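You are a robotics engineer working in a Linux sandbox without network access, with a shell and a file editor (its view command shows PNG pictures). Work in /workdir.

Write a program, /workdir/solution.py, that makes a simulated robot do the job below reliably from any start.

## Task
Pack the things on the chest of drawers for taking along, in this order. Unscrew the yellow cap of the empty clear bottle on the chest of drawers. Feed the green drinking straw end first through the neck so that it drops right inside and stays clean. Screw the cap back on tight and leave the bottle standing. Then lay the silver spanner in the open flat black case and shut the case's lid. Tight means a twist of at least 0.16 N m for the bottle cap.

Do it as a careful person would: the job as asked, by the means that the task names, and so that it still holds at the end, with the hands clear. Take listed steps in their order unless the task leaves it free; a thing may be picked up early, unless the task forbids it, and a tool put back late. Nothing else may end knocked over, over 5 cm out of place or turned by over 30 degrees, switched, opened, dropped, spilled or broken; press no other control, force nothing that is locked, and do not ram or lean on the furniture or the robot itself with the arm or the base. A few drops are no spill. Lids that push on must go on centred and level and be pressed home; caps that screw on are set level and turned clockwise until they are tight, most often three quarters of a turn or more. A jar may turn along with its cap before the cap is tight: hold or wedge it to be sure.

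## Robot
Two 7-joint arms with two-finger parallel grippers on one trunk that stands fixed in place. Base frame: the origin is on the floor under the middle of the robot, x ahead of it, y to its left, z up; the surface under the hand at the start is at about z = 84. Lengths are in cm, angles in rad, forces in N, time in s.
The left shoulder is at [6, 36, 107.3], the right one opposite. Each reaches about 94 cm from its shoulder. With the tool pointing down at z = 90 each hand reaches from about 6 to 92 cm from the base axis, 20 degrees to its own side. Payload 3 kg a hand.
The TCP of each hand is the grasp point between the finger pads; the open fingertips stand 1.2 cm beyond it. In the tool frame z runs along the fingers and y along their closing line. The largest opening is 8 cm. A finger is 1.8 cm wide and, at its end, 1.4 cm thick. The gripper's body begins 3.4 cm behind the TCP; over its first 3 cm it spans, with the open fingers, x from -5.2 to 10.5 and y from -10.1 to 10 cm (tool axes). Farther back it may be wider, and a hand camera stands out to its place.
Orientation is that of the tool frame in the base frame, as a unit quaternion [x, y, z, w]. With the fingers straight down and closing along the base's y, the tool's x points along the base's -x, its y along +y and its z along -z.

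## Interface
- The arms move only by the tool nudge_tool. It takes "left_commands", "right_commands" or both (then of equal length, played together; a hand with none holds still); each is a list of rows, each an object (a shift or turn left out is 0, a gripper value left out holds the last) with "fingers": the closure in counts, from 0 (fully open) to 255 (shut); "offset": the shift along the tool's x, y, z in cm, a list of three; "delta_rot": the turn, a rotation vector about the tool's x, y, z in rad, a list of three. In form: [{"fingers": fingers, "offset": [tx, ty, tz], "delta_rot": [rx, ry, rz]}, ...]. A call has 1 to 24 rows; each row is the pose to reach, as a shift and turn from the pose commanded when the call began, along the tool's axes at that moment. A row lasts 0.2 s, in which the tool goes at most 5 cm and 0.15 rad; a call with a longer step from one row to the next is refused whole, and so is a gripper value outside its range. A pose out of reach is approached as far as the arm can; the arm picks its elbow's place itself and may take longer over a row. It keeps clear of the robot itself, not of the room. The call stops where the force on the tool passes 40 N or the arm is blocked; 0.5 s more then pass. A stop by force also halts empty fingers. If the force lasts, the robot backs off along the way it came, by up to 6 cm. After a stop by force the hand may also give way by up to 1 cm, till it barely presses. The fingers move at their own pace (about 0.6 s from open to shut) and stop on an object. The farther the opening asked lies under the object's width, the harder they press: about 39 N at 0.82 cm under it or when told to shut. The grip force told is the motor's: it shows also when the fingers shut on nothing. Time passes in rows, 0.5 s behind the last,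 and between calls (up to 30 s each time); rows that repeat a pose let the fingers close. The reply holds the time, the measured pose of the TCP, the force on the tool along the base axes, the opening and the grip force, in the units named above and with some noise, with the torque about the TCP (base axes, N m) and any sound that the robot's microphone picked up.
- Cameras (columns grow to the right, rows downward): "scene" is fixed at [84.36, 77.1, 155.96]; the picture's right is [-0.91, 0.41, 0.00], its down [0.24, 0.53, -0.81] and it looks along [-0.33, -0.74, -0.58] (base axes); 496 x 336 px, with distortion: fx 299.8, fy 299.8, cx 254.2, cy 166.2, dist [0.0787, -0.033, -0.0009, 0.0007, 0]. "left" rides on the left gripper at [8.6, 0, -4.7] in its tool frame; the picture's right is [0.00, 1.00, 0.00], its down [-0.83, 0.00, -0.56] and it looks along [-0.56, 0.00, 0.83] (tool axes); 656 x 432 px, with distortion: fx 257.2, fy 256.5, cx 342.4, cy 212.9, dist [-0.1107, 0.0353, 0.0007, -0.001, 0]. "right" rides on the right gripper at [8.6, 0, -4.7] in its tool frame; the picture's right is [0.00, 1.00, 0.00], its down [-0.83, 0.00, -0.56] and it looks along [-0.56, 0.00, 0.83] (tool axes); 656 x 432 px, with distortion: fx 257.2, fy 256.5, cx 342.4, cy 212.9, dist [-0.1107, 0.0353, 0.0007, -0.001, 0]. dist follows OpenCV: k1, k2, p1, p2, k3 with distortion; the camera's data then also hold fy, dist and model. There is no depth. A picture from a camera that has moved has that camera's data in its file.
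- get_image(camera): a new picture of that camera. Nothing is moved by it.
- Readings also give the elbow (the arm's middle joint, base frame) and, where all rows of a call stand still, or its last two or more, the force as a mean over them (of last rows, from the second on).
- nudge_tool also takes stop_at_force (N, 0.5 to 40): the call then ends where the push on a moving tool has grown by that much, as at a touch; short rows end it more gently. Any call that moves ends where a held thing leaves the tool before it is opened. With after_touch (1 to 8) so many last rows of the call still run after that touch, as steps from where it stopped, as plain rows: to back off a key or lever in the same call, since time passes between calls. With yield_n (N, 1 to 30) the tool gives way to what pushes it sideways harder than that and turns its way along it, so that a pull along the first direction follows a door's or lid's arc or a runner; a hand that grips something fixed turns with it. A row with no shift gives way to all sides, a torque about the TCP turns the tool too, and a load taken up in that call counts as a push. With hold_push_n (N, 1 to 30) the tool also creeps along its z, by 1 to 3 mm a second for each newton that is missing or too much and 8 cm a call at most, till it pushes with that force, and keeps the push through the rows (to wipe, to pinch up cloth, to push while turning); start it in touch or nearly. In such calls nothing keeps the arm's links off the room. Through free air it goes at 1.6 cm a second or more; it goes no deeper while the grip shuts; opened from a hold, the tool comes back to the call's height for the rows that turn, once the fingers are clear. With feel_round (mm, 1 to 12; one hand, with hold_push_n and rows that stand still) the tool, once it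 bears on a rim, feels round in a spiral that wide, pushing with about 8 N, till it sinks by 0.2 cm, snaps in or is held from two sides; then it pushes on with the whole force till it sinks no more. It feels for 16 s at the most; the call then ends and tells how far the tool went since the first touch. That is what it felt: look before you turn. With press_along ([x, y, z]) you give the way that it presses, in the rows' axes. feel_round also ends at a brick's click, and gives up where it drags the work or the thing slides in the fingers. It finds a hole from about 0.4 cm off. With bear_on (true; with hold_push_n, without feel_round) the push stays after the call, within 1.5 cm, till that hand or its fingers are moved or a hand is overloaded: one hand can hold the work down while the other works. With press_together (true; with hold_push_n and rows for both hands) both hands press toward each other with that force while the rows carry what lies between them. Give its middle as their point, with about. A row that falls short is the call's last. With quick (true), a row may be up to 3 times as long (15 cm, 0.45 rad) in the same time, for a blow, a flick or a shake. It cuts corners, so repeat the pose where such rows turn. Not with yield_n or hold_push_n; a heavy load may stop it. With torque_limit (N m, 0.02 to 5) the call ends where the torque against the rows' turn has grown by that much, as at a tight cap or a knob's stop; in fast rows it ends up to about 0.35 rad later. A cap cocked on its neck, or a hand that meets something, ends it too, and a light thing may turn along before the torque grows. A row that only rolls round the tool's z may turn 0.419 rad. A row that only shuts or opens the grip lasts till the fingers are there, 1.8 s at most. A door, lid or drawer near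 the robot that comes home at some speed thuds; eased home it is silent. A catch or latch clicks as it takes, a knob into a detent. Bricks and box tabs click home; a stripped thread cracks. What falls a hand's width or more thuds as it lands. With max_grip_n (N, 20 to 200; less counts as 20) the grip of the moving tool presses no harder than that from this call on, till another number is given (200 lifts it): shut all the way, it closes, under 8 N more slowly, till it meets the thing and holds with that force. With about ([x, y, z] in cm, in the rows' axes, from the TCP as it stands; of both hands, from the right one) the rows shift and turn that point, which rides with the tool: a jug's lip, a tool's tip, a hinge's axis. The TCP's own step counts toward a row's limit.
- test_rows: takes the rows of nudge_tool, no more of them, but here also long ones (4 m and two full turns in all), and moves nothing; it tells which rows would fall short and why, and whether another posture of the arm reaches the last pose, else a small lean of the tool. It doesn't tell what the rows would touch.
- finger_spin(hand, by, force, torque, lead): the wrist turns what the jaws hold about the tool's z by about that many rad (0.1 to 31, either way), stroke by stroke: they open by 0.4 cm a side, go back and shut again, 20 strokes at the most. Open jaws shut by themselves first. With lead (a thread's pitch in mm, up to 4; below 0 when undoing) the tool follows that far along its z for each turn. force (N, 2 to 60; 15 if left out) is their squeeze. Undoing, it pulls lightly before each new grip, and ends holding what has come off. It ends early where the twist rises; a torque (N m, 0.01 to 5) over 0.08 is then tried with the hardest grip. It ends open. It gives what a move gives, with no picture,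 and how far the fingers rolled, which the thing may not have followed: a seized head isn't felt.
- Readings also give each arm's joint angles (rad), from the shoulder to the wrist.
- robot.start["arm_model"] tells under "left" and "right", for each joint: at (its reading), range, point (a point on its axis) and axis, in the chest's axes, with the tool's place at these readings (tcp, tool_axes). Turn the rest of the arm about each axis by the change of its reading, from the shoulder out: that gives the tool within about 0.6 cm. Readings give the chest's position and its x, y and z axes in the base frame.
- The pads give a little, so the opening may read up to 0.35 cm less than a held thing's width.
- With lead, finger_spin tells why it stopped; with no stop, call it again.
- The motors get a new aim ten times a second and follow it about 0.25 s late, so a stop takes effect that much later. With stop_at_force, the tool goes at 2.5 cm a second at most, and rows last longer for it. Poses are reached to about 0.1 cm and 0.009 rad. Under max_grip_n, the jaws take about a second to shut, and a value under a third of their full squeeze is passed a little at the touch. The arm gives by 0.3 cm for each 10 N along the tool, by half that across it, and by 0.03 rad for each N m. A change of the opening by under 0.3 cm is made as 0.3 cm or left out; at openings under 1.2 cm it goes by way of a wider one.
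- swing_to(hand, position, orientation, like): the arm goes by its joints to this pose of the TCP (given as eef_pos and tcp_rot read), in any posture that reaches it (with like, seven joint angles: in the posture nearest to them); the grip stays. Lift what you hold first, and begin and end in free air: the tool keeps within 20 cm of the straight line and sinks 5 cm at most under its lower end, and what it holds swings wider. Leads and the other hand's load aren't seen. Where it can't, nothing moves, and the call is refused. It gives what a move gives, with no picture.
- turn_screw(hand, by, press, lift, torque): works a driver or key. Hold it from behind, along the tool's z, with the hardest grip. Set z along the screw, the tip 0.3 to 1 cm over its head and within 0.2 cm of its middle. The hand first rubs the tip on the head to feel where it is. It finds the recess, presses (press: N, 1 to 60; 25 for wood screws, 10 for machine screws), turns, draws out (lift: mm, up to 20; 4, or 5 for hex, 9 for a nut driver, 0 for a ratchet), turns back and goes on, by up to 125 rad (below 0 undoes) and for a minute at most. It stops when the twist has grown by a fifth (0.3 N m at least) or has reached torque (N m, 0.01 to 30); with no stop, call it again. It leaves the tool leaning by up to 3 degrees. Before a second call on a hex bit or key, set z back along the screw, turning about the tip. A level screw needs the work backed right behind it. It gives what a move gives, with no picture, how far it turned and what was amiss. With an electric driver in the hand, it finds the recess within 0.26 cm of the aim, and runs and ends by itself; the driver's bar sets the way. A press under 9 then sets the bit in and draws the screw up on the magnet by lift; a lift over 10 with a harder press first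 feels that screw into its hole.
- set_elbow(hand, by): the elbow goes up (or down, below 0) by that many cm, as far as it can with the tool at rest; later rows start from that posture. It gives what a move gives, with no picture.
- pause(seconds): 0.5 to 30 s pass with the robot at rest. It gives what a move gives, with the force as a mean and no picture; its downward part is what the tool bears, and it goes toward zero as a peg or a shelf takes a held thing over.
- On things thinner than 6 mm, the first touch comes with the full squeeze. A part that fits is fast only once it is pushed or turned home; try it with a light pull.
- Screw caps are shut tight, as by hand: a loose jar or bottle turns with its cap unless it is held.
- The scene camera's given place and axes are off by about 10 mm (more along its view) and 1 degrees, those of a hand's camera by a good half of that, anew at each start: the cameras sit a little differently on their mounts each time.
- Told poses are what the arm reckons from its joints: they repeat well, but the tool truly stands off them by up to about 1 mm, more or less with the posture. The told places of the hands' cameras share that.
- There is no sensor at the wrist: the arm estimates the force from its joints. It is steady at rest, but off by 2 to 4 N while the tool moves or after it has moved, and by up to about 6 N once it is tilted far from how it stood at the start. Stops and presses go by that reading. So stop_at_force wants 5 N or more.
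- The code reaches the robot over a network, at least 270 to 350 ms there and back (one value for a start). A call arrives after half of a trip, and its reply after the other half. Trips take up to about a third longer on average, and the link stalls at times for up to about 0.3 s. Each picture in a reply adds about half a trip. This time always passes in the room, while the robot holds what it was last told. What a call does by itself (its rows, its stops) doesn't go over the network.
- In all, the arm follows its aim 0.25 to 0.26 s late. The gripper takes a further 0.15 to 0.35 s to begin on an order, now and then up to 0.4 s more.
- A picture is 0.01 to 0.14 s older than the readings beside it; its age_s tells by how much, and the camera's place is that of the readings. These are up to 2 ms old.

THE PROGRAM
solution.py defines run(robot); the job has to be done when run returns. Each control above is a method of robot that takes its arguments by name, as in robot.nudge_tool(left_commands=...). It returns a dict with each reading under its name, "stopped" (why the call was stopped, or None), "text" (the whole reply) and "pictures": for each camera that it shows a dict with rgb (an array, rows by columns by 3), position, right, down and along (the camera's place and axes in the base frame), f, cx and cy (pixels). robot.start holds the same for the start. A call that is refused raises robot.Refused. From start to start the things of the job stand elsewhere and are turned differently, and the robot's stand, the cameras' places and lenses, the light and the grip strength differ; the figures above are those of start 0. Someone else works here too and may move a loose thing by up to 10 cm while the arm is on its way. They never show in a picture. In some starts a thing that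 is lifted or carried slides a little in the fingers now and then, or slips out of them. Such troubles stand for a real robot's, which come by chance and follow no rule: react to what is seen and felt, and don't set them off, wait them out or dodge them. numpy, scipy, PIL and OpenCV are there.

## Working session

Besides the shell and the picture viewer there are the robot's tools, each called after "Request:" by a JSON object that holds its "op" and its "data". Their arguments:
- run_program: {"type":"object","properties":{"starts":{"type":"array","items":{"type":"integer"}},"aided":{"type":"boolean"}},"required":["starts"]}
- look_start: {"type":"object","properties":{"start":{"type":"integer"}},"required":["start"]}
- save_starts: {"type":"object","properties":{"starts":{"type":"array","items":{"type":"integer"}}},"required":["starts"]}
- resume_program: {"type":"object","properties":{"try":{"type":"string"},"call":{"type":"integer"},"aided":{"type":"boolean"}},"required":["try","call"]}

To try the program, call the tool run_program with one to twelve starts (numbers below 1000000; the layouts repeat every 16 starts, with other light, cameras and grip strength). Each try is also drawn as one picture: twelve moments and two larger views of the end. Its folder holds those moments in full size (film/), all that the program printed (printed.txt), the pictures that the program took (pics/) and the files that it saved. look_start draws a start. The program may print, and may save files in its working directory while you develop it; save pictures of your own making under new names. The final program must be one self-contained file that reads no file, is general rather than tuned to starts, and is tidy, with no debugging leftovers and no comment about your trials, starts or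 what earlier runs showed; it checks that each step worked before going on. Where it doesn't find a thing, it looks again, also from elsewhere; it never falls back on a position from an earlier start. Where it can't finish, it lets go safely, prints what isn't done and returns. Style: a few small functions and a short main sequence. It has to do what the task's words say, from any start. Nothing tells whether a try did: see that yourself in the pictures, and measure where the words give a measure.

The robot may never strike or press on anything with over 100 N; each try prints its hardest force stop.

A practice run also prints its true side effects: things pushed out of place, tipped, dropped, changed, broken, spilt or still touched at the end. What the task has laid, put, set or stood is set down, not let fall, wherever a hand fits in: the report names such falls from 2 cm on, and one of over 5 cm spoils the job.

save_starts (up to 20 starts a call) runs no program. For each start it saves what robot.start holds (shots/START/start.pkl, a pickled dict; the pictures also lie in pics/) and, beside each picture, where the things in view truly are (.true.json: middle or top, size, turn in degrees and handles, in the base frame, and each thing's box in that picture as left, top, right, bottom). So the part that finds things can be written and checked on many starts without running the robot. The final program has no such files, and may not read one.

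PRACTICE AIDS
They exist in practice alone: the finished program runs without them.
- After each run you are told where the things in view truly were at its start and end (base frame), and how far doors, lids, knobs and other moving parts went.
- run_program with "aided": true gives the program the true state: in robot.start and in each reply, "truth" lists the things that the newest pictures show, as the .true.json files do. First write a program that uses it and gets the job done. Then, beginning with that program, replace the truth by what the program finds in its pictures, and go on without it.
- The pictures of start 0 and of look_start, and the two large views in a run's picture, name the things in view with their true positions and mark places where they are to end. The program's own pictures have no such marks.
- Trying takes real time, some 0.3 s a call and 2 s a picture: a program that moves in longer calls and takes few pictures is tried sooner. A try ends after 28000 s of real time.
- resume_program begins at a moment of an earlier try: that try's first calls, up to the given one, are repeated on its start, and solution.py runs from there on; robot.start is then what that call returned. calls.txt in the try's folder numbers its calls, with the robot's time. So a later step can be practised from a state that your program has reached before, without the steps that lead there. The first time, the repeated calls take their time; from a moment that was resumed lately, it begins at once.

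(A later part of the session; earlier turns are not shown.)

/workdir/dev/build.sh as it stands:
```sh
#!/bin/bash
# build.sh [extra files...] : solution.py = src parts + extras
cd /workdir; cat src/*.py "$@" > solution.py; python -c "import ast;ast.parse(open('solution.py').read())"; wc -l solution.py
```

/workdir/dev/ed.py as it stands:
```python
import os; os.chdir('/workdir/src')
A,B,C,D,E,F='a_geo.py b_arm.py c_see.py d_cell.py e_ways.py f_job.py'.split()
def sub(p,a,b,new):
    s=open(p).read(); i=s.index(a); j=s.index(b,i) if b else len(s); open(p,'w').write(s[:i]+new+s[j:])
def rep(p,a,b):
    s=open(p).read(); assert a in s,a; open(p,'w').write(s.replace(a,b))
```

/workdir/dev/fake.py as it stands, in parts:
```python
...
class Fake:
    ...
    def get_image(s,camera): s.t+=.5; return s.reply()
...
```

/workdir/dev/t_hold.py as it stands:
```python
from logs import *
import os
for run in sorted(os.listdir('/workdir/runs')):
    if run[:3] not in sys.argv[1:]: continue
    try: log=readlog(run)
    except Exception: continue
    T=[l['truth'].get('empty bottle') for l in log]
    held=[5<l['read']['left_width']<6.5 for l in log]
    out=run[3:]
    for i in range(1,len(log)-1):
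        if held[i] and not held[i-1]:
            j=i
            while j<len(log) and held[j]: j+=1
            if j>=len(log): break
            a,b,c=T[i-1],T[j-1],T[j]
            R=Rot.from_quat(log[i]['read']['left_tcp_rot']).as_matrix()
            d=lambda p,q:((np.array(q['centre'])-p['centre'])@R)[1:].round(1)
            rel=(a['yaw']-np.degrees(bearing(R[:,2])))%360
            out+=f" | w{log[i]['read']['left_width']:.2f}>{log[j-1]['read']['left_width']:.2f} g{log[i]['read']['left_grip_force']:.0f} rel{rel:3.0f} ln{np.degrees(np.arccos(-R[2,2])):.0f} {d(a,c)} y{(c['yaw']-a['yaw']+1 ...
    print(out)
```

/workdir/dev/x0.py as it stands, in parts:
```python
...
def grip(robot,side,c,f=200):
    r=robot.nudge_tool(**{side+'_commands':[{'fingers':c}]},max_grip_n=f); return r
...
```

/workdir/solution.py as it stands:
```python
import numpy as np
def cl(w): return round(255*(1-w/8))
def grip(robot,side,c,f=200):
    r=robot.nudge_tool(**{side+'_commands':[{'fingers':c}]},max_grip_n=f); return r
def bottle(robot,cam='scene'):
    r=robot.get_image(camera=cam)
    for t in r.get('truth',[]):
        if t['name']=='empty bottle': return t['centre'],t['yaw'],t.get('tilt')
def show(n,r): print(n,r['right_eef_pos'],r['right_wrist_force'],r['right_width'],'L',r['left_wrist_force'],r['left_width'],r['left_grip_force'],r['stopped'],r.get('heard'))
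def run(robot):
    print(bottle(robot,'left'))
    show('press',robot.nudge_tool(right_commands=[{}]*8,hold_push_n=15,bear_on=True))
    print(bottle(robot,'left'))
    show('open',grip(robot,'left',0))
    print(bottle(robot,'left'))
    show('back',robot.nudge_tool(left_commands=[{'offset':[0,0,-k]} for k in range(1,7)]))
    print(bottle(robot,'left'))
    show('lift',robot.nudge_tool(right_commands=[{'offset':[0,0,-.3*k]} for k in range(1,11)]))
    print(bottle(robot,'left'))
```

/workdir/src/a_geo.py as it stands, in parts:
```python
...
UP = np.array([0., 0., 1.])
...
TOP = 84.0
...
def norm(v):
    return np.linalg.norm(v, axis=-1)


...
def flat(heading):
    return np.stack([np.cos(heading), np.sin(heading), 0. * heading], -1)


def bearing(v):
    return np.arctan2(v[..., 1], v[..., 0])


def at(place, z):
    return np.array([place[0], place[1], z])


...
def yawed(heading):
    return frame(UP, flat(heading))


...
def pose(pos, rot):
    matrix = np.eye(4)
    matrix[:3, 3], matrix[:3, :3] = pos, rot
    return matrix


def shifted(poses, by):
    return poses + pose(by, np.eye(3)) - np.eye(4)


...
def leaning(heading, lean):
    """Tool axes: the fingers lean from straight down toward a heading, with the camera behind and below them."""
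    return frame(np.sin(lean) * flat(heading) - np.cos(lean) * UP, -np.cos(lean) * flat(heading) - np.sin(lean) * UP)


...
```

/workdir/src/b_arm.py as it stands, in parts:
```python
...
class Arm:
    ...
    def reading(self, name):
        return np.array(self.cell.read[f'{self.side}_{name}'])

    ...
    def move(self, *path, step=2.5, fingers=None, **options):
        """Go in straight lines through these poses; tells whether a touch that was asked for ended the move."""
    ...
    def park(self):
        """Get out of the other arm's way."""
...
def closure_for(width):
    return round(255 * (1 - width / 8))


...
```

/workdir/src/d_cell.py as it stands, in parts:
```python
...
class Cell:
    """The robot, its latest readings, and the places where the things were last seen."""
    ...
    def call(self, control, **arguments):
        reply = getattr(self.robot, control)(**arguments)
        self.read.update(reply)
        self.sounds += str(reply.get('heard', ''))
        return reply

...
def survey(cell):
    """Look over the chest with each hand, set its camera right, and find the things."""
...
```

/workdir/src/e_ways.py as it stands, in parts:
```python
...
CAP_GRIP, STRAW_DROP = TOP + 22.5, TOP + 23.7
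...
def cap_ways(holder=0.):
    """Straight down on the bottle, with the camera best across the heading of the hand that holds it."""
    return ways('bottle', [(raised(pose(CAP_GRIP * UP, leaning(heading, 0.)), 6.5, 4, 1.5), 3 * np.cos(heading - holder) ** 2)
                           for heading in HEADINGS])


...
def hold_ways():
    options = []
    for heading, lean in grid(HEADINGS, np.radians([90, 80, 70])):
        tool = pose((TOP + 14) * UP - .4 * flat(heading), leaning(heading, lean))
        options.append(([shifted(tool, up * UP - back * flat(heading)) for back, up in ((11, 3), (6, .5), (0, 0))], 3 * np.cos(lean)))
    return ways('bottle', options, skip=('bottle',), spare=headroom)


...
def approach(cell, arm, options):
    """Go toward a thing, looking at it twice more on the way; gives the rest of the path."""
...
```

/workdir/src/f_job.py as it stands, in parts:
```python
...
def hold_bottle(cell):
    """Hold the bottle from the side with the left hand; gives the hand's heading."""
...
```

Request:
{"op": "resume_program", "data": {"try": "021_start37", "call": 49, "aided": true}}

```text
start 37: the program ran to its end; ended at 139 s after 9 calls; force stops 1, the hardest at 46 N; side effects: spare bottle is still touched; spare bottle/cap is still touched; picture: runs/025_start37/film.png
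truly, at the start (base frame, cm): empty bottle middle [70.6, 0.2, 95.2], turned 111.0 degrees; drinking straw middle [74.0, 24.5, 84.3], turned 135.0 degrees; spare bottle top [70.6, 0.2, 84.4], turned 111.0 degrees; spanner middle [54.9, 4.3, 84.3], turned 67.0 degrees; tool case top [60.0, -18.6, 84.4], turned 16.0 degrees; tool case lid middle [57.1, -8.7, 92.8], turned to 115.0 degrees (shut 0.0, open 115.0); bottle cap middle [70.6, 0.2, 106.0], turned 111.0 degrees
truly, at the end (base frame, cm): empty bottle middle [68.6, 3.8, 95.4], turned 120.0 degrees; drinking straw middle [74.0, 24.5, 84.3], turned 135.0 degrees; spare bottle top [68.4, 4.2, 84.6], turned 120.0 degrees; spanner middle [54.9, 4.3, 84.3], turned 67.0 degrees; tool case top [60.0, -18.6, 84.4], turned 16.0 degrees; tool case lid middle [57.1, -8.7, 92.8], turned to 115.0 degrees (shut 0.0, open 115.0); bottle cap middle [69.1, 2.6, 109.5], turned 149.0 degrees; desk fan plug middle [95.3, -1.9, 104.0], turned -135.0 degrees; tool case middle [60.0, -18.6, 85.7], turned 16.0 degrees; top chest drawer middle [70.3, 14.5, 71.4], slid to 0.0 (shut 0.0, open 34.3); desk fan cord middle [97.8, 4.4, 87.8]; desk fan middle [95.2, 23.8, 103.9], turned -125.0 degrees; desk fan speed dial middle [89.4, 27.8, 88.7], turned to 0.0 degrees (shut 0.0, open 120.0); desk fan vanes middle [91.7, 26.1, 110.5], turned to 0.0 degrees (shut 0.0, open 180.0)
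truly, parts that move: tool case lid turns from 0 (shut) to 115 (open) degrees: 115 at the start, 115 to 115 on the way, 115 at the end; top chest drawer slides from 0 (shut) to 343 (open) mm: 0 at the start, 0 to 0 on the way, 0 at the end; desk fan speed dial turns from 0 (shut) to 120 (open) degrees: 0 at the start, 0 to 0 on the way, 0 at the end; desk fan vanes turns from 0 (shut) to 180 (open) degrees: 0 at the start, 0 to 0 on the way, 0 at the end
([70.5, 0.7, 95.3], 118.0, 1)
press [70.4, 0.66, 106.81] [-1.0, 0.8, 15.1] 3.0 L [2.0, 4.3, -3.0] 6.12 23.9 None None
([70.5, 0.8, 95.2], 118.0, 0)
open [70.07, 0.81, 106.81] [-11.3, 1.2, 14.5] 3.0 L [13.3, 4.7, -6.9] 7.86 0.1 None None
([70.0, 0.9, 95.2], 120.0, 0)
back [68.84, 3.04, 106.93] [-0.5, 5.4, 1.8] 3.0 L [-1.6, -1.8, -3.6] 8.01 0.2 stopped in row 6 (right hand): the force on the tool passed its limit at 46 N (the readings are from after the stop); the commanded pose is now the measured one None
([68.5, 3.5, 95.4], 119.0, 3)
lift [69.04, 2.58, 109.92] [-1.7, 1.6, -1.2] 3.0 L [-0.6, 2.4, -2.0] 8.01 0.1 None None
([68.6, 3.8, 95.4], 120.0, 3)
```

```bash
cd /workdir; cat > dev/x3.py <<'E'

def run(robot):
    cell = Cell(robot); L, R = cell.arms
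    survey(cell)
    L.park()
    above, = approach(cell, R, cap_ways())
    R.move(shifted(above, (CAP_GRIP - above[2, 3]) * UP))
    out = open('exp.txt', 'w')
    def truth():
        T = {}
        for cam in ('right', 'scene'):
            for t in robot.get_image(camera=cam)['truth']: T[t['name']] = t
            if 'empty bottle' in T and 'bottle cap' in T: break
        b, c = T['empty bottle'], T['bottle cap']
        return f"bottle{b['centre']} y{b['yaw']:.0f} t{b['tilt']} cap z{c['centre'][2]} rel{(c['yaw'] - b['yaw'] + 180) % 360 - 180:.0f}"
    def note(n, r):
        out.write(f"{n} z{R.pos[2]} roll{np.degrees(bearing(R.pose[:3, 0])):.0f} F{r['right_wrist_force']} T{r['right_wrist_torque'][2]} w{R.width} {str(r['stopped'])[:70]} | {truth()}\n"); out.flush()
    def roll(by, push, **o):
        n = int(abs(by) / .1)
        return cell.call('nudge_tool', right_commands=[{}] * 4 + [{'delta_rot': [0, 0, by * k / n]} for k in range(1, n + 1)] + [{'delta_rot': [0, 0, by]}] * 2, hold_push_n=push, **o)
    R.grip(255); note('grip', cell.read)
    for push in (8, 15, 25):
        note(f'undo {push}', roll(-.5, push))
    for push, tq in ((8, .3), (15, .3), (25, .3), (25, .5)):
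        note(f'tight {push} {tq}', roll(1.6 if push == 8 else .6, push, torque_limit=tq))
    note('undo', roll(-.8, 25))
    R.grip(0); note('open', cell.read)
E
dev/build.sh dev/x3.py
```

```text
1501 solution.py
```

Request:
{"op": "run_program", "data": {"starts": [48,43,38], "aided": true}}

```text
start 48: the program ran to its end; ended at 113 s after 58 calls; force stops 0; side effects: none; picture: runs/026_start48/film.png
truly, at the start (base frame, cm): empty bottle middle [65.0, 5.4, 95.2], turned 145.0 degrees; drinking straw middle [74.0, 24.5, 84.3], turned 135.0 degrees; spare bottle top [65.0, 5.4, 84.4], turned 145.0 degrees; spanner middle [58.5, 18.2, 84.3], turned 62.0 degrees; tool case top [56.5, -10.4, 84.4], turned -119.0 degrees; tool case lid middle [65.6, -15.4, 92.8], turned to 115.0 degrees (shut 0.0, open 115.0); bottle cap middle [65.0, 5.4, 106.0], turned 145.0 degrees
truly, at the end (base frame, cm): empty bottle middle [65.3, 5.3, 95.2], turned 83.0 degrees; drinking straw middle [74.0, 24.5, 84.3], turned 135.0 degrees; spare bottle top [65.2, 5.5, 84.4], turned 83.0 degrees; spanner middle [58.5, 18.2, 84.3], turned 62.0 degrees; tool case top [56.5, -10.4, 84.4], turned -119.0 degrees; tool case lid middle [65.6, -15.4, 92.8], turned to 115.0 degrees (shut 0.0, open 115.0); bottle cap middle [65.3, 5.2, 106.0], turned 83.0 degrees; tool case middle [56.5, -10.4, 85.7], turned -119.0 degrees; desk fan plug middle [95.3, -1.9, 104.0], turned -135.0 degrees; desk fan vanes middle [91.7, 26.1, 110.5], turned to 0.0 degrees (shut 0.0, open 180.0); top chest drawer middle [70.3, 14.5, 71.4], slid to 0.0 (shut 0.0, open 34.3); desk fan middle [95.2, 23.8, 103.9], turned -125.0 degrees; desk fan speed dial middle [89.4, 27.8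, 88.7], turned to 0.0 degrees (shut 0.0, open 120.0); desk fan cord middle [97.8, 4.4, 87.8]
truly, parts that move: tool case lid turns from 0 (shut) to 115 (open) degrees: 115 at the start, 115 to 115 on the way, 115 at the end; desk fan vanes turns from 0 (shut) to 180 (open) degrees: 0 at the start, 0 to 0 on the way, 0 at the end; top chest drawer slides from 0 (shut) to 343 (open) mm: 0 at the start, 0 to 0 on the way, 0 at the end; desk fan speed dial turns from 0 (shut) to 120 (open) degrees: 0 at the start, 0 to 0 on the way, 0 at the end

start 43: the program ran to its end; ended at 117 s after 58 calls; force stops 0; side effects: none; picture: runs/026_start43/film.png
truly, at the start (base frame, cm): empty bottle middle [63.2, 9.5, 95.2], turned 119.0 degrees; drinking straw middle [77.6, 21.0, 84.3], turned 135.0 degrees; spare bottle top [63.2, 9.5, 84.4], turned 119.0 degrees; spanner middle [46.0, -6.4, 84.3], turned 61.0 degrees; tool case top [71.9, -13.6, 84.4], turned 91.0 degrees; tool case lid middle [61.6, -13.8, 92.8], turned to 115.0 degrees (shut 0.0, open 115.0); bottle cap middle [63.2, 9.5, 106.0], turned 119.0 degrees
truly, at the end (base frame, cm): empty bottle middle [63.9, 9.3, 95.2], turned 55.0 degrees; drinking straw middle [77.6, 21.0, 84.3], turned 135.0 degrees; spare bottle top [63.7, 9.2, 84.5], turned 55.0 degrees; spanner middle [46.0, -6.4, 84.3], turned 61.0 degrees; tool case top [71.9, -13.6, 84.4], turned 91.0 degrees; tool case lid middle [61.6, -13.8, 92.8], turned to 115.0 degrees (shut 0.0, open 115.0); bottle cap middle [64.0, 9.4, 106.0], turned 55.0 degrees; tool case middle [71.9, -13.6, 85.7], turned 91.0 degrees; desk fan vanes middle [95.3, 22.6, 110.5], turned to 0.0 degrees (shut 0.0, open 180.0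); top chest drawer middle [73.9, 11.0, 71.4], slid to 0.0 (shut 0.0, open 34.3); desk fan speed dial middle [92.9, 24.3, 88.7], turned to 0.0 degrees (shut 0.0, open 120.0); desk fan plug middle [98.8, -5.5, 104.0], turned -135.0 degrees; desk fan middle [98.7, 20.2, 103.9], turned -125.0 degrees; desk fan cord middle [101.4, 0.9, 87.8]
truly, parts that move: tool case lid turns from 0 (shut) to 115 (open) degrees: 115 at the start, 115 to 115 on the way, 115 at the end; desk fan vanes turns from 0 (shut) to 180 (open) degrees: 0 at the start, 0 to 0 on the way, 0 at the end; top chest drawer slides from 0 (shut) to 343 (open) mm: 0 at the start, 0 to 0 on the way, 0 at the end; desk fan speed dial turns from 0 (shut) to 120 (open) degrees: 0 at the start, 0 to 0 on the way, 0 at the end

start 38: the program crashed; ended at 67 s after 32 calls; force stops 0; side effects: none; picture: runs/026_start38/film.png
truly, at the start (base frame, cm): empty bottle middle [63.6, 16.3, 95.2], turned 95.0 degrees; drinking straw middle [77.6, 21.0, 84.3], turned 135.0 degrees; spare bottle top [63.6, 16.3, 84.4], turned 95.0 degrees; spanner middle [55.2, 1.3, 84.3], turned 65.0 degrees; tool case top [64.9, -19.9, 84.4], turned 73.0 degrees; tool case lid middle [55.0, -16.9, 92.8], turned to 115.0 degrees (shut 0.0, open 115.0); bottle cap middle [63.6, 16.3, 106.0], turned 95.0 degrees
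truly, at the end (base frame, cm): empty bottle middle [63.6, 16.3, 95.2], turned 95.0 degrees; drinking straw middle [77.6, 21.0, 84.3], turned 135.0 degrees; spare bottle top [63.6, 16.3, 84.4], turned 95.0 degrees; spanner middle [55.2, 1.3, 84.3], turned 65.0 degrees; tool case top [64.9, -19.9, 84.4], turned 73.0 degrees; tool case lid middle [55.0, -16.9, 92.8], turned to 115.0 degrees (shut 0.0, open 115.0)
truly, parts that move: tool case lid turns from 0 (shut) to 115 (open) degrees: 115 at the start, 115 to 115 on the way, 115 at the end; desk fan vanes turns from 0 (shut) to 180 (open) degrees: 0 at the start, 0 to 0 on the way, 0 at the end; top chest drawer slides from 0 (shut) to 343 (open) mm: 0 at the start, 0 to 0 on the way, 0 at the end; desk fan speed dial turns from 0 (shut) to 120 (open) degrees: 0 at the start, 0 to 0 on the way, 0 at the end
Traceback (most recent call last):
  File "solution.py", line 1480, in run
    above, = approach(cell, R, cap_ways())
             ~~~~~~~~^^^^^^^^^^^^^^^^^^^^^
  File "solution.py", line 998, in approach
    check(choice, f'no hand can get at the {options.thing}')
    ~~~~~^^^^^^^^^^^^^^^^^^^^^^^^^^^^^^^^^^^^^^^^^^^^^^^^^^^
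  File "solution.py", line 35, in check
    raise Trouble(words)
<run_path>.Trouble: no hand can get at the bottle
```

```bash
cd /workdir; cat runs/026_*/exp.txt
```

```text
grip z106.49 roll-90 F[-0.3, -2.2, 1.4] T0.1 w3.01 None | bottle[63.2, 9.5, 95.2] y119 t0 cap z106.0 rel0
undo 8 z106.49 roll-61 F[-1.4, -1.1, 8.2] T0.02 w3.01 None | bottle[63.1, 9.4, 95.2] y148 t0 cap z106.0 rel-1
undo 15 z106.49 roll-33 F[-1.3, -1.2, 15.7] T0.06 w3.01 None | bottle[63.1, 9.5, 95.2] y176 t0 cap z106.0 rel0
undo 25 z106.47 roll-4 F[-1.1, -1.8, 26.1] T-0.11 w3.01 None | bottle[63.2, 9.6, 95.2] y-156 t0 cap z106.0 rel1
tight 8 0.3 z106.47 roll-95 F[-1.3, 0.4, 8.0] T0.03 w3.01 None | bottle[63.2, 9.5, 95.2] y113 t0 cap z106.0 rel0
tight 15 0.3 z106.48 roll-130 F[-0.8, -1.1, 15.3] T0.09 w3.01 None | bottle[63.2, 9.5, 95.2] y79 t0 cap z106.0 rel0
tight 25 0.3 z106.47 roll-164 F[0.9, -2.7, 24.6] T0.02 w3.01 None | bottle[63.3, 9.5, 95.2] y45 t0 cap z106.0 rel0
tight 25 0.5 z106.46 roll162 F[-1.4, -2.6, 24.8] T0.11 w3.01 None | bottle[63.3, 9.5, 95.2] y10 t0 cap z106.0 rel0
undo z106.48 roll-153 F[-0.2, -1.2, 24.3] T-0.23 w3.01 None | bottle[63.2, 9.6, 95.2] y55 t0 cap z106.0 rel0
open z106.5 roll-153 F[0.7, -1.5, 0.7] T-0.09 w7.97 None | bottle[63.8, 9.1, 95.2] y55 t1 cap z106.0 rel0
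grip z106.42 roll-90 F[-2.0, 1.1, 1.8] T0.07 w3.02 None | bottle[64.9, 5.4, 95.2] y145 t0 cap z106.0 rel0
undo 8 z106.4 roll-61 F[-0.8, 1.3, 8.5] T-0.12 w3.02 None | bottle[64.9, 5.5, 95.2] y174 t0 cap z106.0 rel0
undo 15 z106.4 roll-33 F[-1.5, 1.1, 14.3] T-0.04 w3.02 None | bottle[64.8, 5.5, 95.2] y-158 t0 cap z106.0 rel0
undo 25 z106.4 roll-4 F[-1.7, 0.3, 24.7] T-0.1 w3.02 None | bottle[64.8, 5.4, 95.2] y-129 t0 cap z106.0 rel0
tight 8 0.3 z106.4 roll-96 F[-0.2, 0.5, 7.3] T0.0 w3.02 None | bottle[65.0, 5.5, 95.2] y140 t0 cap z106.0 rel0
tight 15 0.3 z106.4 roll-130 F[-1.0, -1.5, 15.0] T0.04 w3.02 None | bottle[65.0, 5.5, 95.2] y105 t0 cap z106.0 rel0
tight 25 0.3 z106.41 roll-164 F[-0.8, -0.6, 24.3] T0.12 w3.02 None | bottle[65.2, 5.4, 95.2] y71 t0 cap z106.0 rel0
tight 25 0.5 z106.41 roll161 F[-0.5, -0.5, 24.3] T0.17 w3.02 None | bottle[65.2, 5.3, 95.2] y36 t0 cap z106.0 rel0
undo z106.38 roll-154 F[-0.9, -0.3, 25.0] T0.0 w3.02 None | bottle[65.1, 5.5, 95.2] y81 t0 cap z106.0 rel1
open z106.31 roll-153 F[0.1, 0.1, 1.3] T-0.03 w7.99 None | bottle[65.1, 5.7, 95.2] y83 t1 cap z106.0 rel0
```

```bash
cd /workdir; (cd dev; python t_hold.py 015 016 | grep -o "ln[0-9]* \[[^]]*\]" | tr -s ' ' | paste -sd' '); cat > dev/x4.py <<'E'

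def run(robot):
    cell = Cell(robot); L, R = cell.arms
    survey(cell)
    h0 = hold_bottle(cell); L.grip(0)
    def truth():
        for cam in ('left', 'scene', 'right'):
            for t in robot.get_image(camera=cam)['truth']:
                if t['name'] == 'empty bottle': return np.array(t['centre']), t['yaw'], t['tilt']
    c0 = truth()[0]
    rng = np.random.default_rng(int(1000 * abs(c0[1])) + 5)
    out = open('exp.txt', 'w')
    V = [(90, 255, 20), (80, 255, 20), (70, 255, 20), (90, closure_for(5.65), 200)]
    c, yaw, tilt = truth()
    for k in range(130):
        if tilt > 10 or norm(c - c0) > 7: out.write('LOST\n'); break
        lean, closure, force = V[k % 4]; h = h0 + rng.uniform(-.27, .27)
        try: L.move(pose(at(c, TOP + 14) - .4 * flat(h) + at(rng.normal(size=2) * .1, 0), leaning(h, np.radians(lean))))
        except Trouble as e: out.write(f'T {e}\n'); break
        w = L.grip(closure, force); g = L.reading('grip_force')
        L.grip(0)
        c, yaw, tilt = truth()
        side = lambda: (L.pos - c) @ L.pose[:3, 1]
        out.write(f"{k % 4} {(yaw - np.degrees(h)) % 360:.0f} {w:.2f} {g:.0f} {side():.1f} {int(abs(side()) > .45)}")
        for again in range(6):
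            if abs(side()) < .45: break
            w = L.grip(255, (20, 30, 45)[again % 3]); L.grip(0); c, yaw, tilt = truth()
            out.write(f" /{w:.2f},{side():.1f}")
        out.write('\n'); out.flush()
E
dev/build.sh dev/x4.py
```

```text
ln80 [ 0.1 -0.1] ln70 [ 0.1 -0.1] ln80 [0. 0.] ln80 [0. 0.] ln80 [0.1 0.4]
1503 solution.py
```

Request:
{"op": "run_program", "data": {"starts": [48,43,38], "aided": true}}

```text
start 48: the program ran to its end; ended at 799 s after 582 calls; force stops 0; side effects: none; picture: runs/027_start48/film.png
truly, at the start (base frame, cm): empty bottle middle [65.0, 5.4, 95.2], turned 145.0 degrees; drinking straw middle [74.0, 24.5, 84.3], turned 135.0 degrees; spare bottle top [65.0, 5.4, 84.4], turned 145.0 degrees; spanner middle [58.5, 18.2, 84.3], turned 62.0 degrees; tool case top [56.5, -10.4, 84.4], turned -119.0 degrees; tool case lid middle [65.6, -15.4, 92.8], turned to 115.0 degrees (shut 0.0, open 115.0); bottle cap middle [65.0, 5.4, 106.0], turned 145.0 degrees
truly, at the end (base frame, cm): empty bottle middle [64.2, 6.7, 95.2], turned 139.0 degrees; drinking straw middle [74.0, 24.5, 84.3], turned 135.0 degrees; spare bottle top [64.2, 6.7, 84.4], turned 139.0 degrees; spanner middle [58.5, 18.2, 84.3], turned 62.0 degrees; tool case top [56.5, -10.4, 84.4], turned -119.0 degrees; tool case lid middle [65.6, -15.4, 92.8], turned to 115.0 degrees (shut 0.0, open 115.0); bottle cap middle [64.2, 6.7, 106.0], turned 139.0 degrees; tool case middle [56.5, -10.4, 85.7], turned -119.0 degrees; top chest drawer middle [70.3, 14.5, 71.4], slid to 0.0 (shut 0.0, open 34.3); desk fan plug middle [95.3, -1.9, 104.0], turned -135.0 degrees; desk fan speed dial middle [89.4, 27.8, 88.7], turned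 to 0.0 degrees (shut 0.0, open 120.0); desk fan middle [95.2, 23.8, 103.9], turned -125.0 degrees; desk fan cord middle [97.8, 4.4, 87.8]; desk fan vanes middle [91.7, 26.1, 110.5], turned to 0.0 degrees (shut 0.0, open 180.0); second chest drawer middle [70.3, 14.6, 54.0], slid to 0.0 (shut 0.0, open 34.3)
truly, parts that move: tool case lid turns from 0 (shut) to 115 (open) degrees: 115 at the start, 115 to 115 on the way, 115 at the end; desk fan vanes turns from 0 (shut) to 180 (open) degrees: 0 at the start, 0 to 0 on the way, 0 at the end; top chest drawer slides from 0 (shut) to 343 (open) mm: 0 at the start, 0 to 0 on the way, 0 at the end; desk fan speed dial turns from 0 (shut) to 120 (open) degrees: 0 at the start, 0 to 0 on the way, 0 at the end; second chest drawer slides from 0 (shut) to 343 (open) mm: 0 at the start, 0 to 0 on the way, 0 at the end

start 43: the program ran to its end; ended at 911 s after 660 calls; force stops 0; side effects: none; picture: runs/027_start43/film.png
truly, at the start (base frame, cm): empty bottle middle [63.2, 9.5, 95.2], turned 119.0 degrees; drinking straw middle [77.6, 21.0, 84.3], turned 135.0 degrees; spare bottle top [63.2, 9.5, 84.4], turned 119.0 degrees; spanner middle [46.0, -6.4, 84.3], turned 61.0 degrees; tool case top [71.9, -13.6, 84.4], turned 91.0 degrees; tool case lid middle [61.6, -13.8, 92.8], turned to 115.0 degrees (shut 0.0, open 115.0); bottle cap middle [63.2, 9.5, 106.0], turned 119.0 degrees
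truly, at the end (base frame, cm): empty bottle middle [60.6, 5.5, 95.2], turned 132.0 degrees; drinking straw middle [77.6, 21.0, 84.3], turned 135.0 degrees; spare bottle top [60.6, 5.5, 84.4], turned 132.0 degrees; spanner middle [46.0, -6.4, 84.3], turned 61.0 degrees; tool case lid middle [61.6, -13.8, 92.8], turned to 115.0 degrees (shut 0.0, open 115.0); bottle cap middle [60.6, 5.5, 106.0], turned 132.0 degrees; tool case middle [71.9, -13.6, 85.7], turned 91.0 degrees; top chest drawer middle [73.9, 11.0, 71.4], slid to 0.0 (shut 0.0, open 34.3); desk fan speed dial middle [92.9, 24.3, 88.7], turned to 0.0 degrees (shut 0.0, open 120.0); desk fan plug middle [98.8, -5.5, 104.0], turned -135.0 degrees; desk fan vanes middle [95.3, 22.6, 110.5], turned to 0.0 degrees (shut 0.0, open 180.0); desk fan middle [98.7, 20.2, 103.9], turned -125.0 degrees; desk fan cord middle [101.4, 0.9, 87.8]
truly, parts that move: tool case lid turns from 0 (shut) to 115 (open) degrees: 115 at the start, 115 to 115 on the way, 115 at the end; desk fan vanes turns from 0 (shut) to 180 (open) degrees: 0 at the start, 0 to 0 on the way, 0 at the end; top chest drawer slides from 0 (shut) to 343 (open) mm: 0 at the start, 0 to 0 on the way, 0 at the end; desk fan speed dial turns from 0 (shut) to 120 (open) degrees: 0 at the start, 0 to 0 on the way, 0 at the end

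start 38: the program ran to its end; ended at 462 s after 325 calls; force stops 0; side effects: spare bottle was pushed out of place; spare bottle is still touched; picture: runs/027_start38/film.png
truly, at the start (base frame, cm): empty bottle middle [63.6, 16.3, 95.2], turned 95.0 degrees; drinking straw middle [77.6, 21.0, 84.3], turned 135.0 degrees; spare bottle top [63.6, 16.3, 84.4], turned 95.0 degrees; spanner middle [55.2, 1.3, 84.3], turned 65.0 degrees; tool case top [64.9, -19.9, 84.4], turned 73.0 degrees; tool case lid middle [55.0, -16.9, 92.8], turned to 115.0 degrees (shut 0.0, open 115.0); bottle cap middle [63.6, 16.3, 106.0], turned 95.0 degrees
truly, at the end (base frame, cm): empty bottle middle [70.1, 4.4, 95.5], turned 87.0 degrees; drinking straw middle [77.6, 21.0, 84.3], turned 135.0 degrees; spare bottle top [69.2, 7.9, 85.3], turned 87.0 degrees; spanner middle [55.2, 1.3, 84.3], turned 65.0 degrees; tool case top [64.9, -19.9, 84.4], turned 73.0 degrees; tool case lid middle [55.0, -16.9, 92.8], turned to 115.0 degrees (shut 0.0, open 115.0); bottle cap middle [70.9, 0.9, 105.6], turned 87.0 degrees; tool case middle [64.9, -19.9, 85.7], turned 73.0 degrees; top chest drawer middle [73.9, 11.0, 71.4], slid to 0.0 (shut 0.0, open 34.3); desk fan plug middle [98.8, -5.5, 104.0], turned -135.0 degrees; desk fan speed dial middle [92.9, 24.2, 88.7], turned to 0.0 degrees (shut 0.0, open 120.0); desk fan cord middle [101.4, 0.9, 87.8]; desk fan middle [98.7, 20.2, 103.9], turned -125.0 degrees; desk fan vanes middle [95.3, 22.6, 110.5], turned to 0.0 degrees (shut 0.0, open 180.0); second chest drawer middle [73.8, 11.0, 54.0], slid to 0.0 (shut 0.0, open 34.3)
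truly, parts that move: tool case lid turns from 0 (shut) to 115 (open) degrees: 115 at the start, 115 to 115 on the way, 115 at the end; desk fan vanes turns from 0 (shut) to 180 (open) degrees: 0 at the start, 0 to 0 on the way, 0 at the end; top chest drawer slides from 0 (shut) to 343 (open) mm: 0 at the start, 0 to 0 on the way, 0 at the end; desk fan speed dial turns from 0 (shut) to 120 (open) degrees: 0 at the start, 0 to 0 on the way, 0 at the end; second chest drawer slides from 0 (shut) to 343 (open) mm: 0 at the start, 0 to 0 on the way, 0 at the end
```

```bash
cd /workdir; for v in 0 1 2 3; do echo v$v $(cat runs/027_*/exp.txt | grep -c "^$v ") stuck $(cat runs/027_*/exp.txt | awk -v v=$v '$1==v && $6==1' | wc -l); done; cat runs/027_*/exp.txt | awk '$6!=0'
```

```text
v0 78 stuck 4
v1 78 stuck 1
v2 76 stuck 2
v3 75 stuck 5
0 179 5.99 20 -1.0 1 /5.99,-1.0 /5.25,-0.3
3 165 5.70 33 -1.0 1 /6.18,-0.9 /6.14,-0.9 /6.14,-0.9 /6.18,-0.9 /6.18,-0.9 /6.18,-0.9
0 166 6.18 19 -0.9 1 /6.18,-0.9 /6.18,-0.9 /6.18,-0.9 /6.22,-0.9 /6.18,-0.9 /6.18,-0.9
1 165 6.22 19 -0.9 1 /6.22,-0.9 /6.22,-0.9 /6.22,-0.9 /6.22,-0.9 /6.22,-0.9 /6.22,-0.9
2 165 6.22 19 -0.9 1 /6.22,-0.9 /6.22,-0.9 /6.22,-0.9 /6.22,-0.9 /6.22,-0.9 /6.22,-0.9
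LOST
3 234 5.86 11 -0.9 1 /6.02,0.9 /5.52,0.9 /5.62,0.8 /5.95,0.8 /5.57,0.9 /5.57,0.8
0 234 5.94 15 -0.9 1 /5.97,-0.9 /5.58,-0.9 /5.60,-0.9 /5.95,-0.9 /5.58,-0.9 /5.57,-0.9
2 234 5.89 19 -0.6 1 /5.84,-0.6 /5.58,-0.5 /5.58,-0.5 /5.79,-0.5 /5.58,-0.5 /5.57,-0.5
3 224 6.05 19 0.9 1 /5.79,-0.8 /5.58,-0.9 /5.55,-0.8 /5.92,-0.9 /5.57,-0.9 /5.52,-0.2
0 234 5.79 18 0.8 1 /5.98,0.9 /5.58,0.8 /5.58,-0.0
3 247 6.08 17 -0.8 1 /6.17,-0.4
3 234 5.87 9 0.8 1 /5.92,0.9 /5.60,0.9 /5.56,0.8 /5.83,0.5 /5.56,0.8 /5.45,0.9
```

```bash
cd /workdir; python - <<'E'
import glob,numpy as np,cv2
im=np.full((800,1500,3),255,np.uint8)
col=[(0,0,255),(0,160,0),(255,0,0),(0,170,255)]
for f in glob.glob('runs/027_*/exp.txt'):
    for l in open(f):
        p=l.split()
        if len(p)<6: continue
        v,rel,w,st=int(p[0]),float(p[1]),float(p[2]),int(p[5])
        c=(int((rel-150)*13),int((6.3-w)*800)); cv2.circle(im,c,4,col[v],-1)
        if st: cv2.circle(im,c,10,(0,0,0),2)
for r in range(150,260,10): cv2.putText(im,str(r),((r-150)*13,790),0,.6,(0,0,0))
for w in np.arange(5.4,6.3,.1): cv2.putText(im,f'{w:.1f}',(0,int((6.3-w)*800)),0,.6,(0,0,0))
cv2.imwrite('dev/s.png',cv2.resize(im,None,fx=.7,fy=.7,interpolation=cv2.INTER_AREA))
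E
```

```text
(no output)
```

View /workdir/dev/s.png

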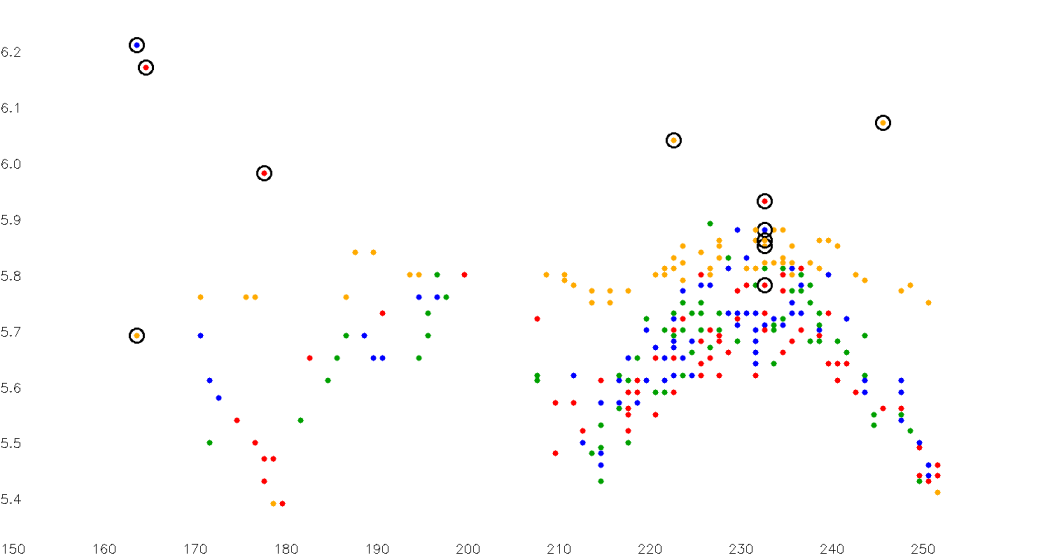

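```bash
cd /workdir; cat > dev/x5.py <<'E'

def run(robot):
    cell = Cell(robot); L, R = cell.arms
    survey(cell)
    h0 = hold_bottle(cell); L.grip(0)
    def truth():
        for cam in ('left', 'scene', 'right'):
            for t in robot.get_image(camera=cam)['truth']:
                if t['name'] == 'empty bottle': return np.array(t['centre']), t['yaw'], t['tilt']
    c0 = truth()[0]
    rng = np.random.default_rng(int(1000 * abs(c0[1])) + 5)
    out = open('exp.txt', 'w')
    V = [(80, .4), (72, .4), (80, .8), (72, .8), (90, .8), (90, .4)]
    c, yaw, tilt = truth()
    side = lambda: (L.pos - c) @ L.pose[:3, 1]
    for k in range(110):
        if tilt > 10 or norm(c - c0) > 8: out.write('LOST\n'); break
        lean, short = V[k % 6]
        h = h0 + np.radians((yaw - np.degrees(h0)) % 36 - 18 + rng.uniform(-4, 4))
        try: L.move(pose(at(c, TOP + 14) - short * flat(h) + at(rng.normal(size=2) * .07, 0), leaning(h, np.radians(lean))))
        except Trouble as e: out.write(f'T {e}\n'); break
        w = L.grip(255, 20); g = L.reading('grip_force')
        L.grip(0)
        c, yaw, tilt = truth()
        out.write(f"{k % 6} {(yaw - np.degrees(h)) % 36:.0f} {w:.2f} {g:.0f} {side():.1f} {int(abs(side()) > .35)}")
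        for again in range(3):
            if abs(side()) < .35: break
            p = L.pose
            stop = L.move(shifted(p, (0, 0, -1.2)), shifted(p, (0, 0, -1.2)), step=.6, stop_at_force=35) if again else L.move(shifted(p, (0, 0, -1.2)), step=.6)
            f = L.reading('wrist_force')[2]; c, yaw, tilt = truth()
            out.write(f" /down F{f} {side():.1f} t{tilt}")
            L.move(p); c, yaw, tilt = truth(); out.write(f" z{c[2]}")
        out.write('\n'); out.flush()
E
dev/build.sh dev/x5.py
```

```text
1507 solution.py
```

Request:
{"op": "run_program", "data": {"starts": [48,43,38,36], "aided": true}}

```text
start 48: the program ran to its end; ended at 665 s after 495 calls; force stops 0; side effects: none; picture: runs/028_start48/film.png
truly, at the start (base frame, cm): empty bottle middle [65.0, 5.4, 95.2], turned 145.0 degrees; drinking straw middle [74.0, 24.5, 84.3], turned 135.0 degrees; spare bottle top [65.0, 5.4, 84.4], turned 145.0 degrees; spanner middle [58.5, 18.2, 84.3], turned 62.0 degrees; tool case top [56.5, -10.4, 84.4], turned -119.0 degrees; tool case lid middle [65.6, -15.4, 92.8], turned to 115.0 degrees (shut 0.0, open 115.0); bottle cap middle [65.0, 5.4, 106.0], turned 145.0 degrees
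truly, at the end (base frame, cm): empty bottle middle [65.1, 6.2, 95.2], turned 142.0 degrees; drinking straw middle [74.0, 24.5, 84.3], turned 135.0 degrees; spare bottle top [65.1, 6.2, 84.4], turned 142.0 degrees; spanner middle [58.5, 18.2, 84.3], turned 62.0 degrees; tool case top [56.5, -10.4, 84.4], turned -119.0 degrees; tool case lid middle [65.6, -15.4, 92.8], turned to 115.0 degrees (shut 0.0, open 115.0); bottle cap middle [65.1, 6.2, 106.0], turned 142.0 degrees; tool case middle [56.5, -10.4, 85.7], turned -119.0 degrees; top chest drawer middle [70.3, 14.5, 71.4], slid to 0.0 (shut 0.0, open 34.3); desk fan plug middle [95.3, -1.9, 104.0], turned -135.0 degrees; desk fan speed dial middle [89.4, 27.8, 88.7], turned to 0.0 degrees (shut 0.0, open 120.0); desk fan cord middle [97.8, 4.4, 87.8]; desk fan middle [95.2, 23.8, 103.9], turned -125.0 degrees; desk fan vanes middle [91.7, 26.1, 110.5], turned to 0.0 degrees (shut 0.0, open 180.0)
truly, parts that move: tool case lid turns from 0 (shut) to 115 (open) degrees: 115 at the start, 115 to 115 on the way, 115 at the end; desk fan vanes turns from 0 (shut) to 180 (open) degrees: 0 at the start, 0 to 0 on the way, 0 at the end; top chest drawer slides from 0 (shut) to 343 (open) mm: 0 at the start, 0 to 0 on the way, 0 at the end; desk fan speed dial turns from 0 (shut) to 120 (open) degrees: 0 at the start, 0 to 0 on the way, 0 at the end; second chest drawer slides from 0 (shut) to 343 (open) mm: 0 at the start, 0 to 0 on the way, 0 at the end

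start 43: the program ran to its end; ended at 694 s after 513 calls; force stops 0; side effects: spare bottle was pushed out of place; picture: runs/028_start43/film.png
truly, at the start (base frame, cm): empty bottle middle [63.2, 9.5, 95.2], turned 119.0 degrees; drinking straw middle [77.6, 21.0, 84.3], turned 135.0 degrees; spare bottle top [63.2, 9.5, 84.4], turned 119.0 degrees; spanner middle [46.0, -6.4, 84.3], turned 61.0 degrees; tool case top [71.9, -13.6, 84.4], turned 91.0 degrees; tool case lid middle [61.6, -13.8, 92.8], turned to 115.0 degrees (shut 0.0, open 115.0); bottle cap middle [63.2, 9.5, 106.0], turned 119.0 degrees
truly, at the end (base frame, cm): empty bottle middle [59.8, 4.9, 95.2], turned 119.0 degrees; drinking straw middle [77.6, 21.0, 84.3], turned 135.0 degrees; spare bottle top [59.8, 4.9, 84.4], turned 119.0 degrees; spanner middle [46.0, -6.4, 84.3], turned 61.0 degrees; tool case lid middle [61.6, -13.8, 92.8], turned to 115.0 degrees (shut 0.0, open 115.0); bottle cap middle [59.8, 4.9, 106.0], turned 119.0 degrees; tool case middle [71.9, -13.6, 85.7], turned 91.0 degrees; top chest drawer middle [73.9, 11.0, 71.4], slid to 0.0 (shut 0.0, open 34.3); desk fan speed dial middle [92.9, 24.3, 88.7], turned to 0.0 degrees (shut 0.0, open 120.0); desk fan plug middle [98.8, -5.5, 104.0], turned -135.0 degrees; desk fan vanes middle [95.3, 22.6, 110.5], turned to 0.0 degrees (shut 0.0, open 180.0); desk fan middle [98.7, 20.2, 103.9], turned -125.0 degrees; desk fan cord middle [101.4, 0.9, 87.8]
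truly, parts that move: tool case lid turns from 0 (shut) to 115 (open) degrees: 115 at the start, 115 to 115 on the way, 115 at the end; desk fan vanes turns from 0 (shut) to 180 (open) degrees: 0 at the start, 0 to 0 on the way, 0 at the end; top chest drawer slides from 0 (shut) to 343 (open) mm: 0 at the start, 0 to 0 on the way, 0 at the end; desk fan speed dial turns from 0 (shut) to 120 (open) degrees: 0 at the start, 0 to 0 on the way, 0 at the end

start 38: the program ran to its end; ended at 674 s after 499 calls; force stops 0; side effects: spare bottle was pushed out of place; picture: runs/028_start38/film.png
truly, at the start (base frame, cm): empty bottle middle [63.6, 16.3, 95.2], turned 95.0 degrees; drinking straw middle [77.6, 21.0, 84.3], turned 135.0 degrees; spare bottle top [63.6, 16.3, 84.4], turned 95.0 degrees; spanner middle [55.2, 1.3, 84.3], turned 65.0 degrees; tool case top [64.9, -19.9, 84.4], turned 73.0 degrees; tool case lid middle [55.0, -16.9, 92.8], turned to 115.0 degrees (shut 0.0, open 115.0); bottle cap middle [63.6, 16.3, 106.0], turned 95.0 degrees
truly, at the end (base frame, cm): empty bottle middle [67.4, -0.1, 95.2], turned 93.0 degrees; drinking straw middle [77.6, 21.0, 84.3], turned 135.0 degrees; spare bottle top [67.4, -0.1, 84.4], turned 93.0 degrees; spanner middle [55.2, 1.3, 84.3], turned 65.0 degrees; tool case top [64.9, -19.9, 84.4], turned 73.0 degrees; tool case lid middle [55.0, -16.9, 92.8], turned to 115.0 degrees (shut 0.0, open 115.0); bottle cap middle [67.4, -0.1, 106.0], turned 93.0 degrees; tool case middle [64.9, -19.9, 85.7], turned 73.0 degrees; top chest drawer middle [73.9, 11.0, 71.4], slid to 0.0 (shut 0.0, open 34.3); desk fan plug middle [98.8, -5.5, 104.0], turned -135.0 degrees; desk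 fan cord middle [101.4, 0.9, 87.8]; desk fan speed dial middle [92.9, 24.2, 88.7], turned to 0.0 degrees (shut 0.0, open 120.0); desk fan middle [98.7, 20.2, 103.9], turned -125.0 degrees; desk fan vanes middle [95.3, 22.6, 110.5], turned to 0.0 degrees (shut 0.0, open 180.0)
truly, parts that move: tool case lid turns from 0 (shut) to 115 (open) degrees: 115 at the start, 115 to 115 on the way, 115 at the end; desk fan vanes turns from 0 (shut) to 180 (open) degrees: 0 at the start, 0 to 0 on the way, 0 at the end; top chest drawer slides from 0 (shut) to 343 (open) mm: 0 at the start, 0 to 0 on the way, 0 at the end; desk fan speed dial turns from 0 (shut) to 120 (open) degrees: 0 at the start, 0 to 0 on the way, 0 at the end

start 36: the program ran to its end; ended at 695 s after 521 calls; force stops 0; side effects: none; picture: runs/028_start36/film.png
truly, at the start (base frame, cm): empty bottle middle [69.3, 3.0, 95.2], turned 24.0 degrees; drinking straw middle [77.6, 21.0, 84.3], turned 135.0 degrees; spare bottle top [69.3, 3.0, 84.4], turned 24.0 degrees; spanner middle [55.2, -2.3, 84.3], turned 41.0 degrees; tool case top [65.5, -15.2, 84.4], turned -55.0 degrees; tool case lid middle [74.0, -9.2, 92.8], turned to 115.0 degrees (shut 0.0, open 115.0); bottle cap middle [69.3, 3.0, 106.0], turned 24.0 degrees
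truly, at the end (base frame, cm): empty bottle middle [67.4, 2.4, 95.2], turned 18.0 degrees; drinking straw middle [77.6, 21.0, 84.3], turned 135.0 degrees; spare bottle top [67.4, 2.4, 84.4], turned 18.0 degrees; spanner middle [55.2, -2.3, 84.3], turned 41.0 degrees; tool case top [65.5, -15.2, 84.4], turned -55.0 degrees; tool case lid middle [74.0, -9.2, 92.8], turned to 115.0 degrees (shut 0.0, open 115.0); bottle cap middle [67.4, 2.4, 106.0], turned 18.0 degrees; tool case middle [65.5, -15.2, 85.7], turned -55.0 degrees; top chest drawer middle [73.9, 11.0, 71.4], slid to 0.0 (shut 0.0, open 34.3); desk fan plug middle [98.8, -5.5, 104.0], turned -135.0 degrees; desk fan speed dial middle [92.9, 24.3, 88.7], turned to 0.0 degrees (shut 0.0, open 120.0); desk fan cord middle [101.4, 0.9, 87.8]; desk fan middle [98.7, 20.2, 103.9], turned -125.0 degrees; desk fan vanes middle [95.3, 22.6, 110.5], turned to 0.0 degrees (shut 0.0, open 180.0)
truly, parts that move: tool case lid turns from 0 (shut) to 115 (open) degrees: 115 at the start, 115 to 115 on the way, 115 at the end; desk fan vanes turns from 0 (shut) to 180 (open) degrees: 0 at the start, 0 to 0 on the way, 0 at the end; top chest drawer slides from 0 (shut) to 343 (open) mm: 0 at the start, 0 to 0 on the way, 0 at the end; desk fan speed dial turns from 0 (shut) to 120 (open) degrees: 0 at the start, 0 to 0 on the way, 0 at the end; second chest drawer slides from 0 (shut) to 343 (open) mm: 0 at the start, 0 to 0 on the way, 0 at the end
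```

```bash
cd /workdir; for v in 0 1 2 3 4 5; do echo v$v $(cat runs/028_*/exp.txt | grep -c "^$v ") stuck $(cat runs/028_*/exp.txt | awk -v v=$v '$1==v && $6==1' | wc -l); done; cat runs/028_*/exp.txt | awk '$6!=0' | cut -c1-110
```

```text
v0 76 stuck 0
v1 76 stuck 0
v2 72 stuck 0
v3 72 stuck 1
v4 72 stuck 2
v5 72 stuck 3
5 17 5.78 17 0.8 1 /down F-0.4 0.8 t0 z95.2 /down F-0.9 0.8 t0 z95.2 /down F-1.5 0.7 t0 z95.2
5 18 5.88 18 0.4 1 /down F0.8 0.3 t0 z95.2
3 18 5.78 17 0.8 1 /down F1.1 0.7 t0 z95.2 /down F-0.8 0.7 t0 z95.2 /down F0.6 0.7 t0 z95.2
5 18 5.80 16 0.6 1 /down F0.9 0.5 t0 z95.2 /down F-0.9 0.5 t0 z95.2 /down F-0.8 0.6 t0 z95.2
4 18 5.94 16 -0.9 1 /down F1.4 -0.8 t0 z95.2 /down F1.2 -0.8 t0 z95.2 /down F1.3 -0.9 t0 z95.2
4 18 5.69 16 0.9 1 /down F-1.4 0.8 t0 z95.2 /down F-2.5 0.8 t0 z95.2 /down F-4.0 0.8 t0 z95.2
```

```bash
cd /workdir; (cd dev; python - <<'E'
from ed import *
rep(E,"np.radians([90, 80, 70])","np.radians([78, 72])")
E
); cat > dev/x1.py <<'E'

def run(robot):
    cell = Cell(robot); L, R = cell.arms
    survey(cell)
    h0 = hold_bottle(cell)
    above, = approach(cell, R, cap_ways(h0))
    R.move(shifted(above, (CAP_GRIP - above[2, 3]) * UP))
    L.grip(0)
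    R0 = R.pose
    def truth():
        for cam in ('left', 'right', 'scene'):
            for t in robot.get_image(camera=cam)['truth']:
                if t['name'] == 'empty bottle': return np.array(t['centre']), t['yaw'], t['tilt']
    c0 = truth()[0]
    rng = np.random.default_rng(int(1000 * abs(c0[1])) + 5)
    out = open('exp.txt', 'w')
    variants = [(78, 20, .26), (72, 20, .26), (78, 30, .3), (72, 30, .3)]
    c, yaw, tilt = truth()
    for k in range(28):
        if tilt > 5 or norm(c - c0) > 6: out.write('LOST\n'); break
        v = k % 4; lean, force, torque = variants[v]; h = h0 + rng.uniform(-.3, .3)
        L0 = pose(at(c, TOP + 14) - .4 * flat(h) + at(rng.normal(size=2) * .07, 0), leaning(h, np.radians(lean)))
        L.move(L0); R.move(shifted(R0, at(c - c0, 0)))
        w = L.grip(255, force); g = L.reading('grip_force')
        r1 = cell.call('finger_spin', hand='right', by=-1.5, force=30, lead=-3)
        r2 = cell.call('finger_spin', hand='right', by=6, force=25, lead=3, torque=torque)
        c2, yaw2, _ = truth(); w2 = L.width
        R.grip(0); L.grip(0); here = L.pose
        L.move(shifted(here, -2 * flat(h)))
        c3, yaw3, tilt = truth()
        d = lambda a, b: ((b - a) @ yawed(h))[:2].round(1)
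        dy = lambda a, b: (b - a + 180) % 360 - 180
        stuck = norm(c3 - c2) > .45
        out.write(f"v{v} rel{(yaw - np.degrees(h)) % 36:.0f} w{w:.2f}>{w2:.2f} g{g:.0f} turn{dy(yaw, yaw2):.0f} rolled{r1['fingers rolled']:.1f},{r2['fingers rolled']:.1f} {str(r2['stopped'])[-9:]} shift{d(c, c2)} release{d(c2, c3)} t{tilt} {'STUCK' * int(stuck)}\n"); out.flush()
        c, yaw = c3, yaw3
E
dev/build.sh dev/x1.py
```

```text
1509 solution.py
```

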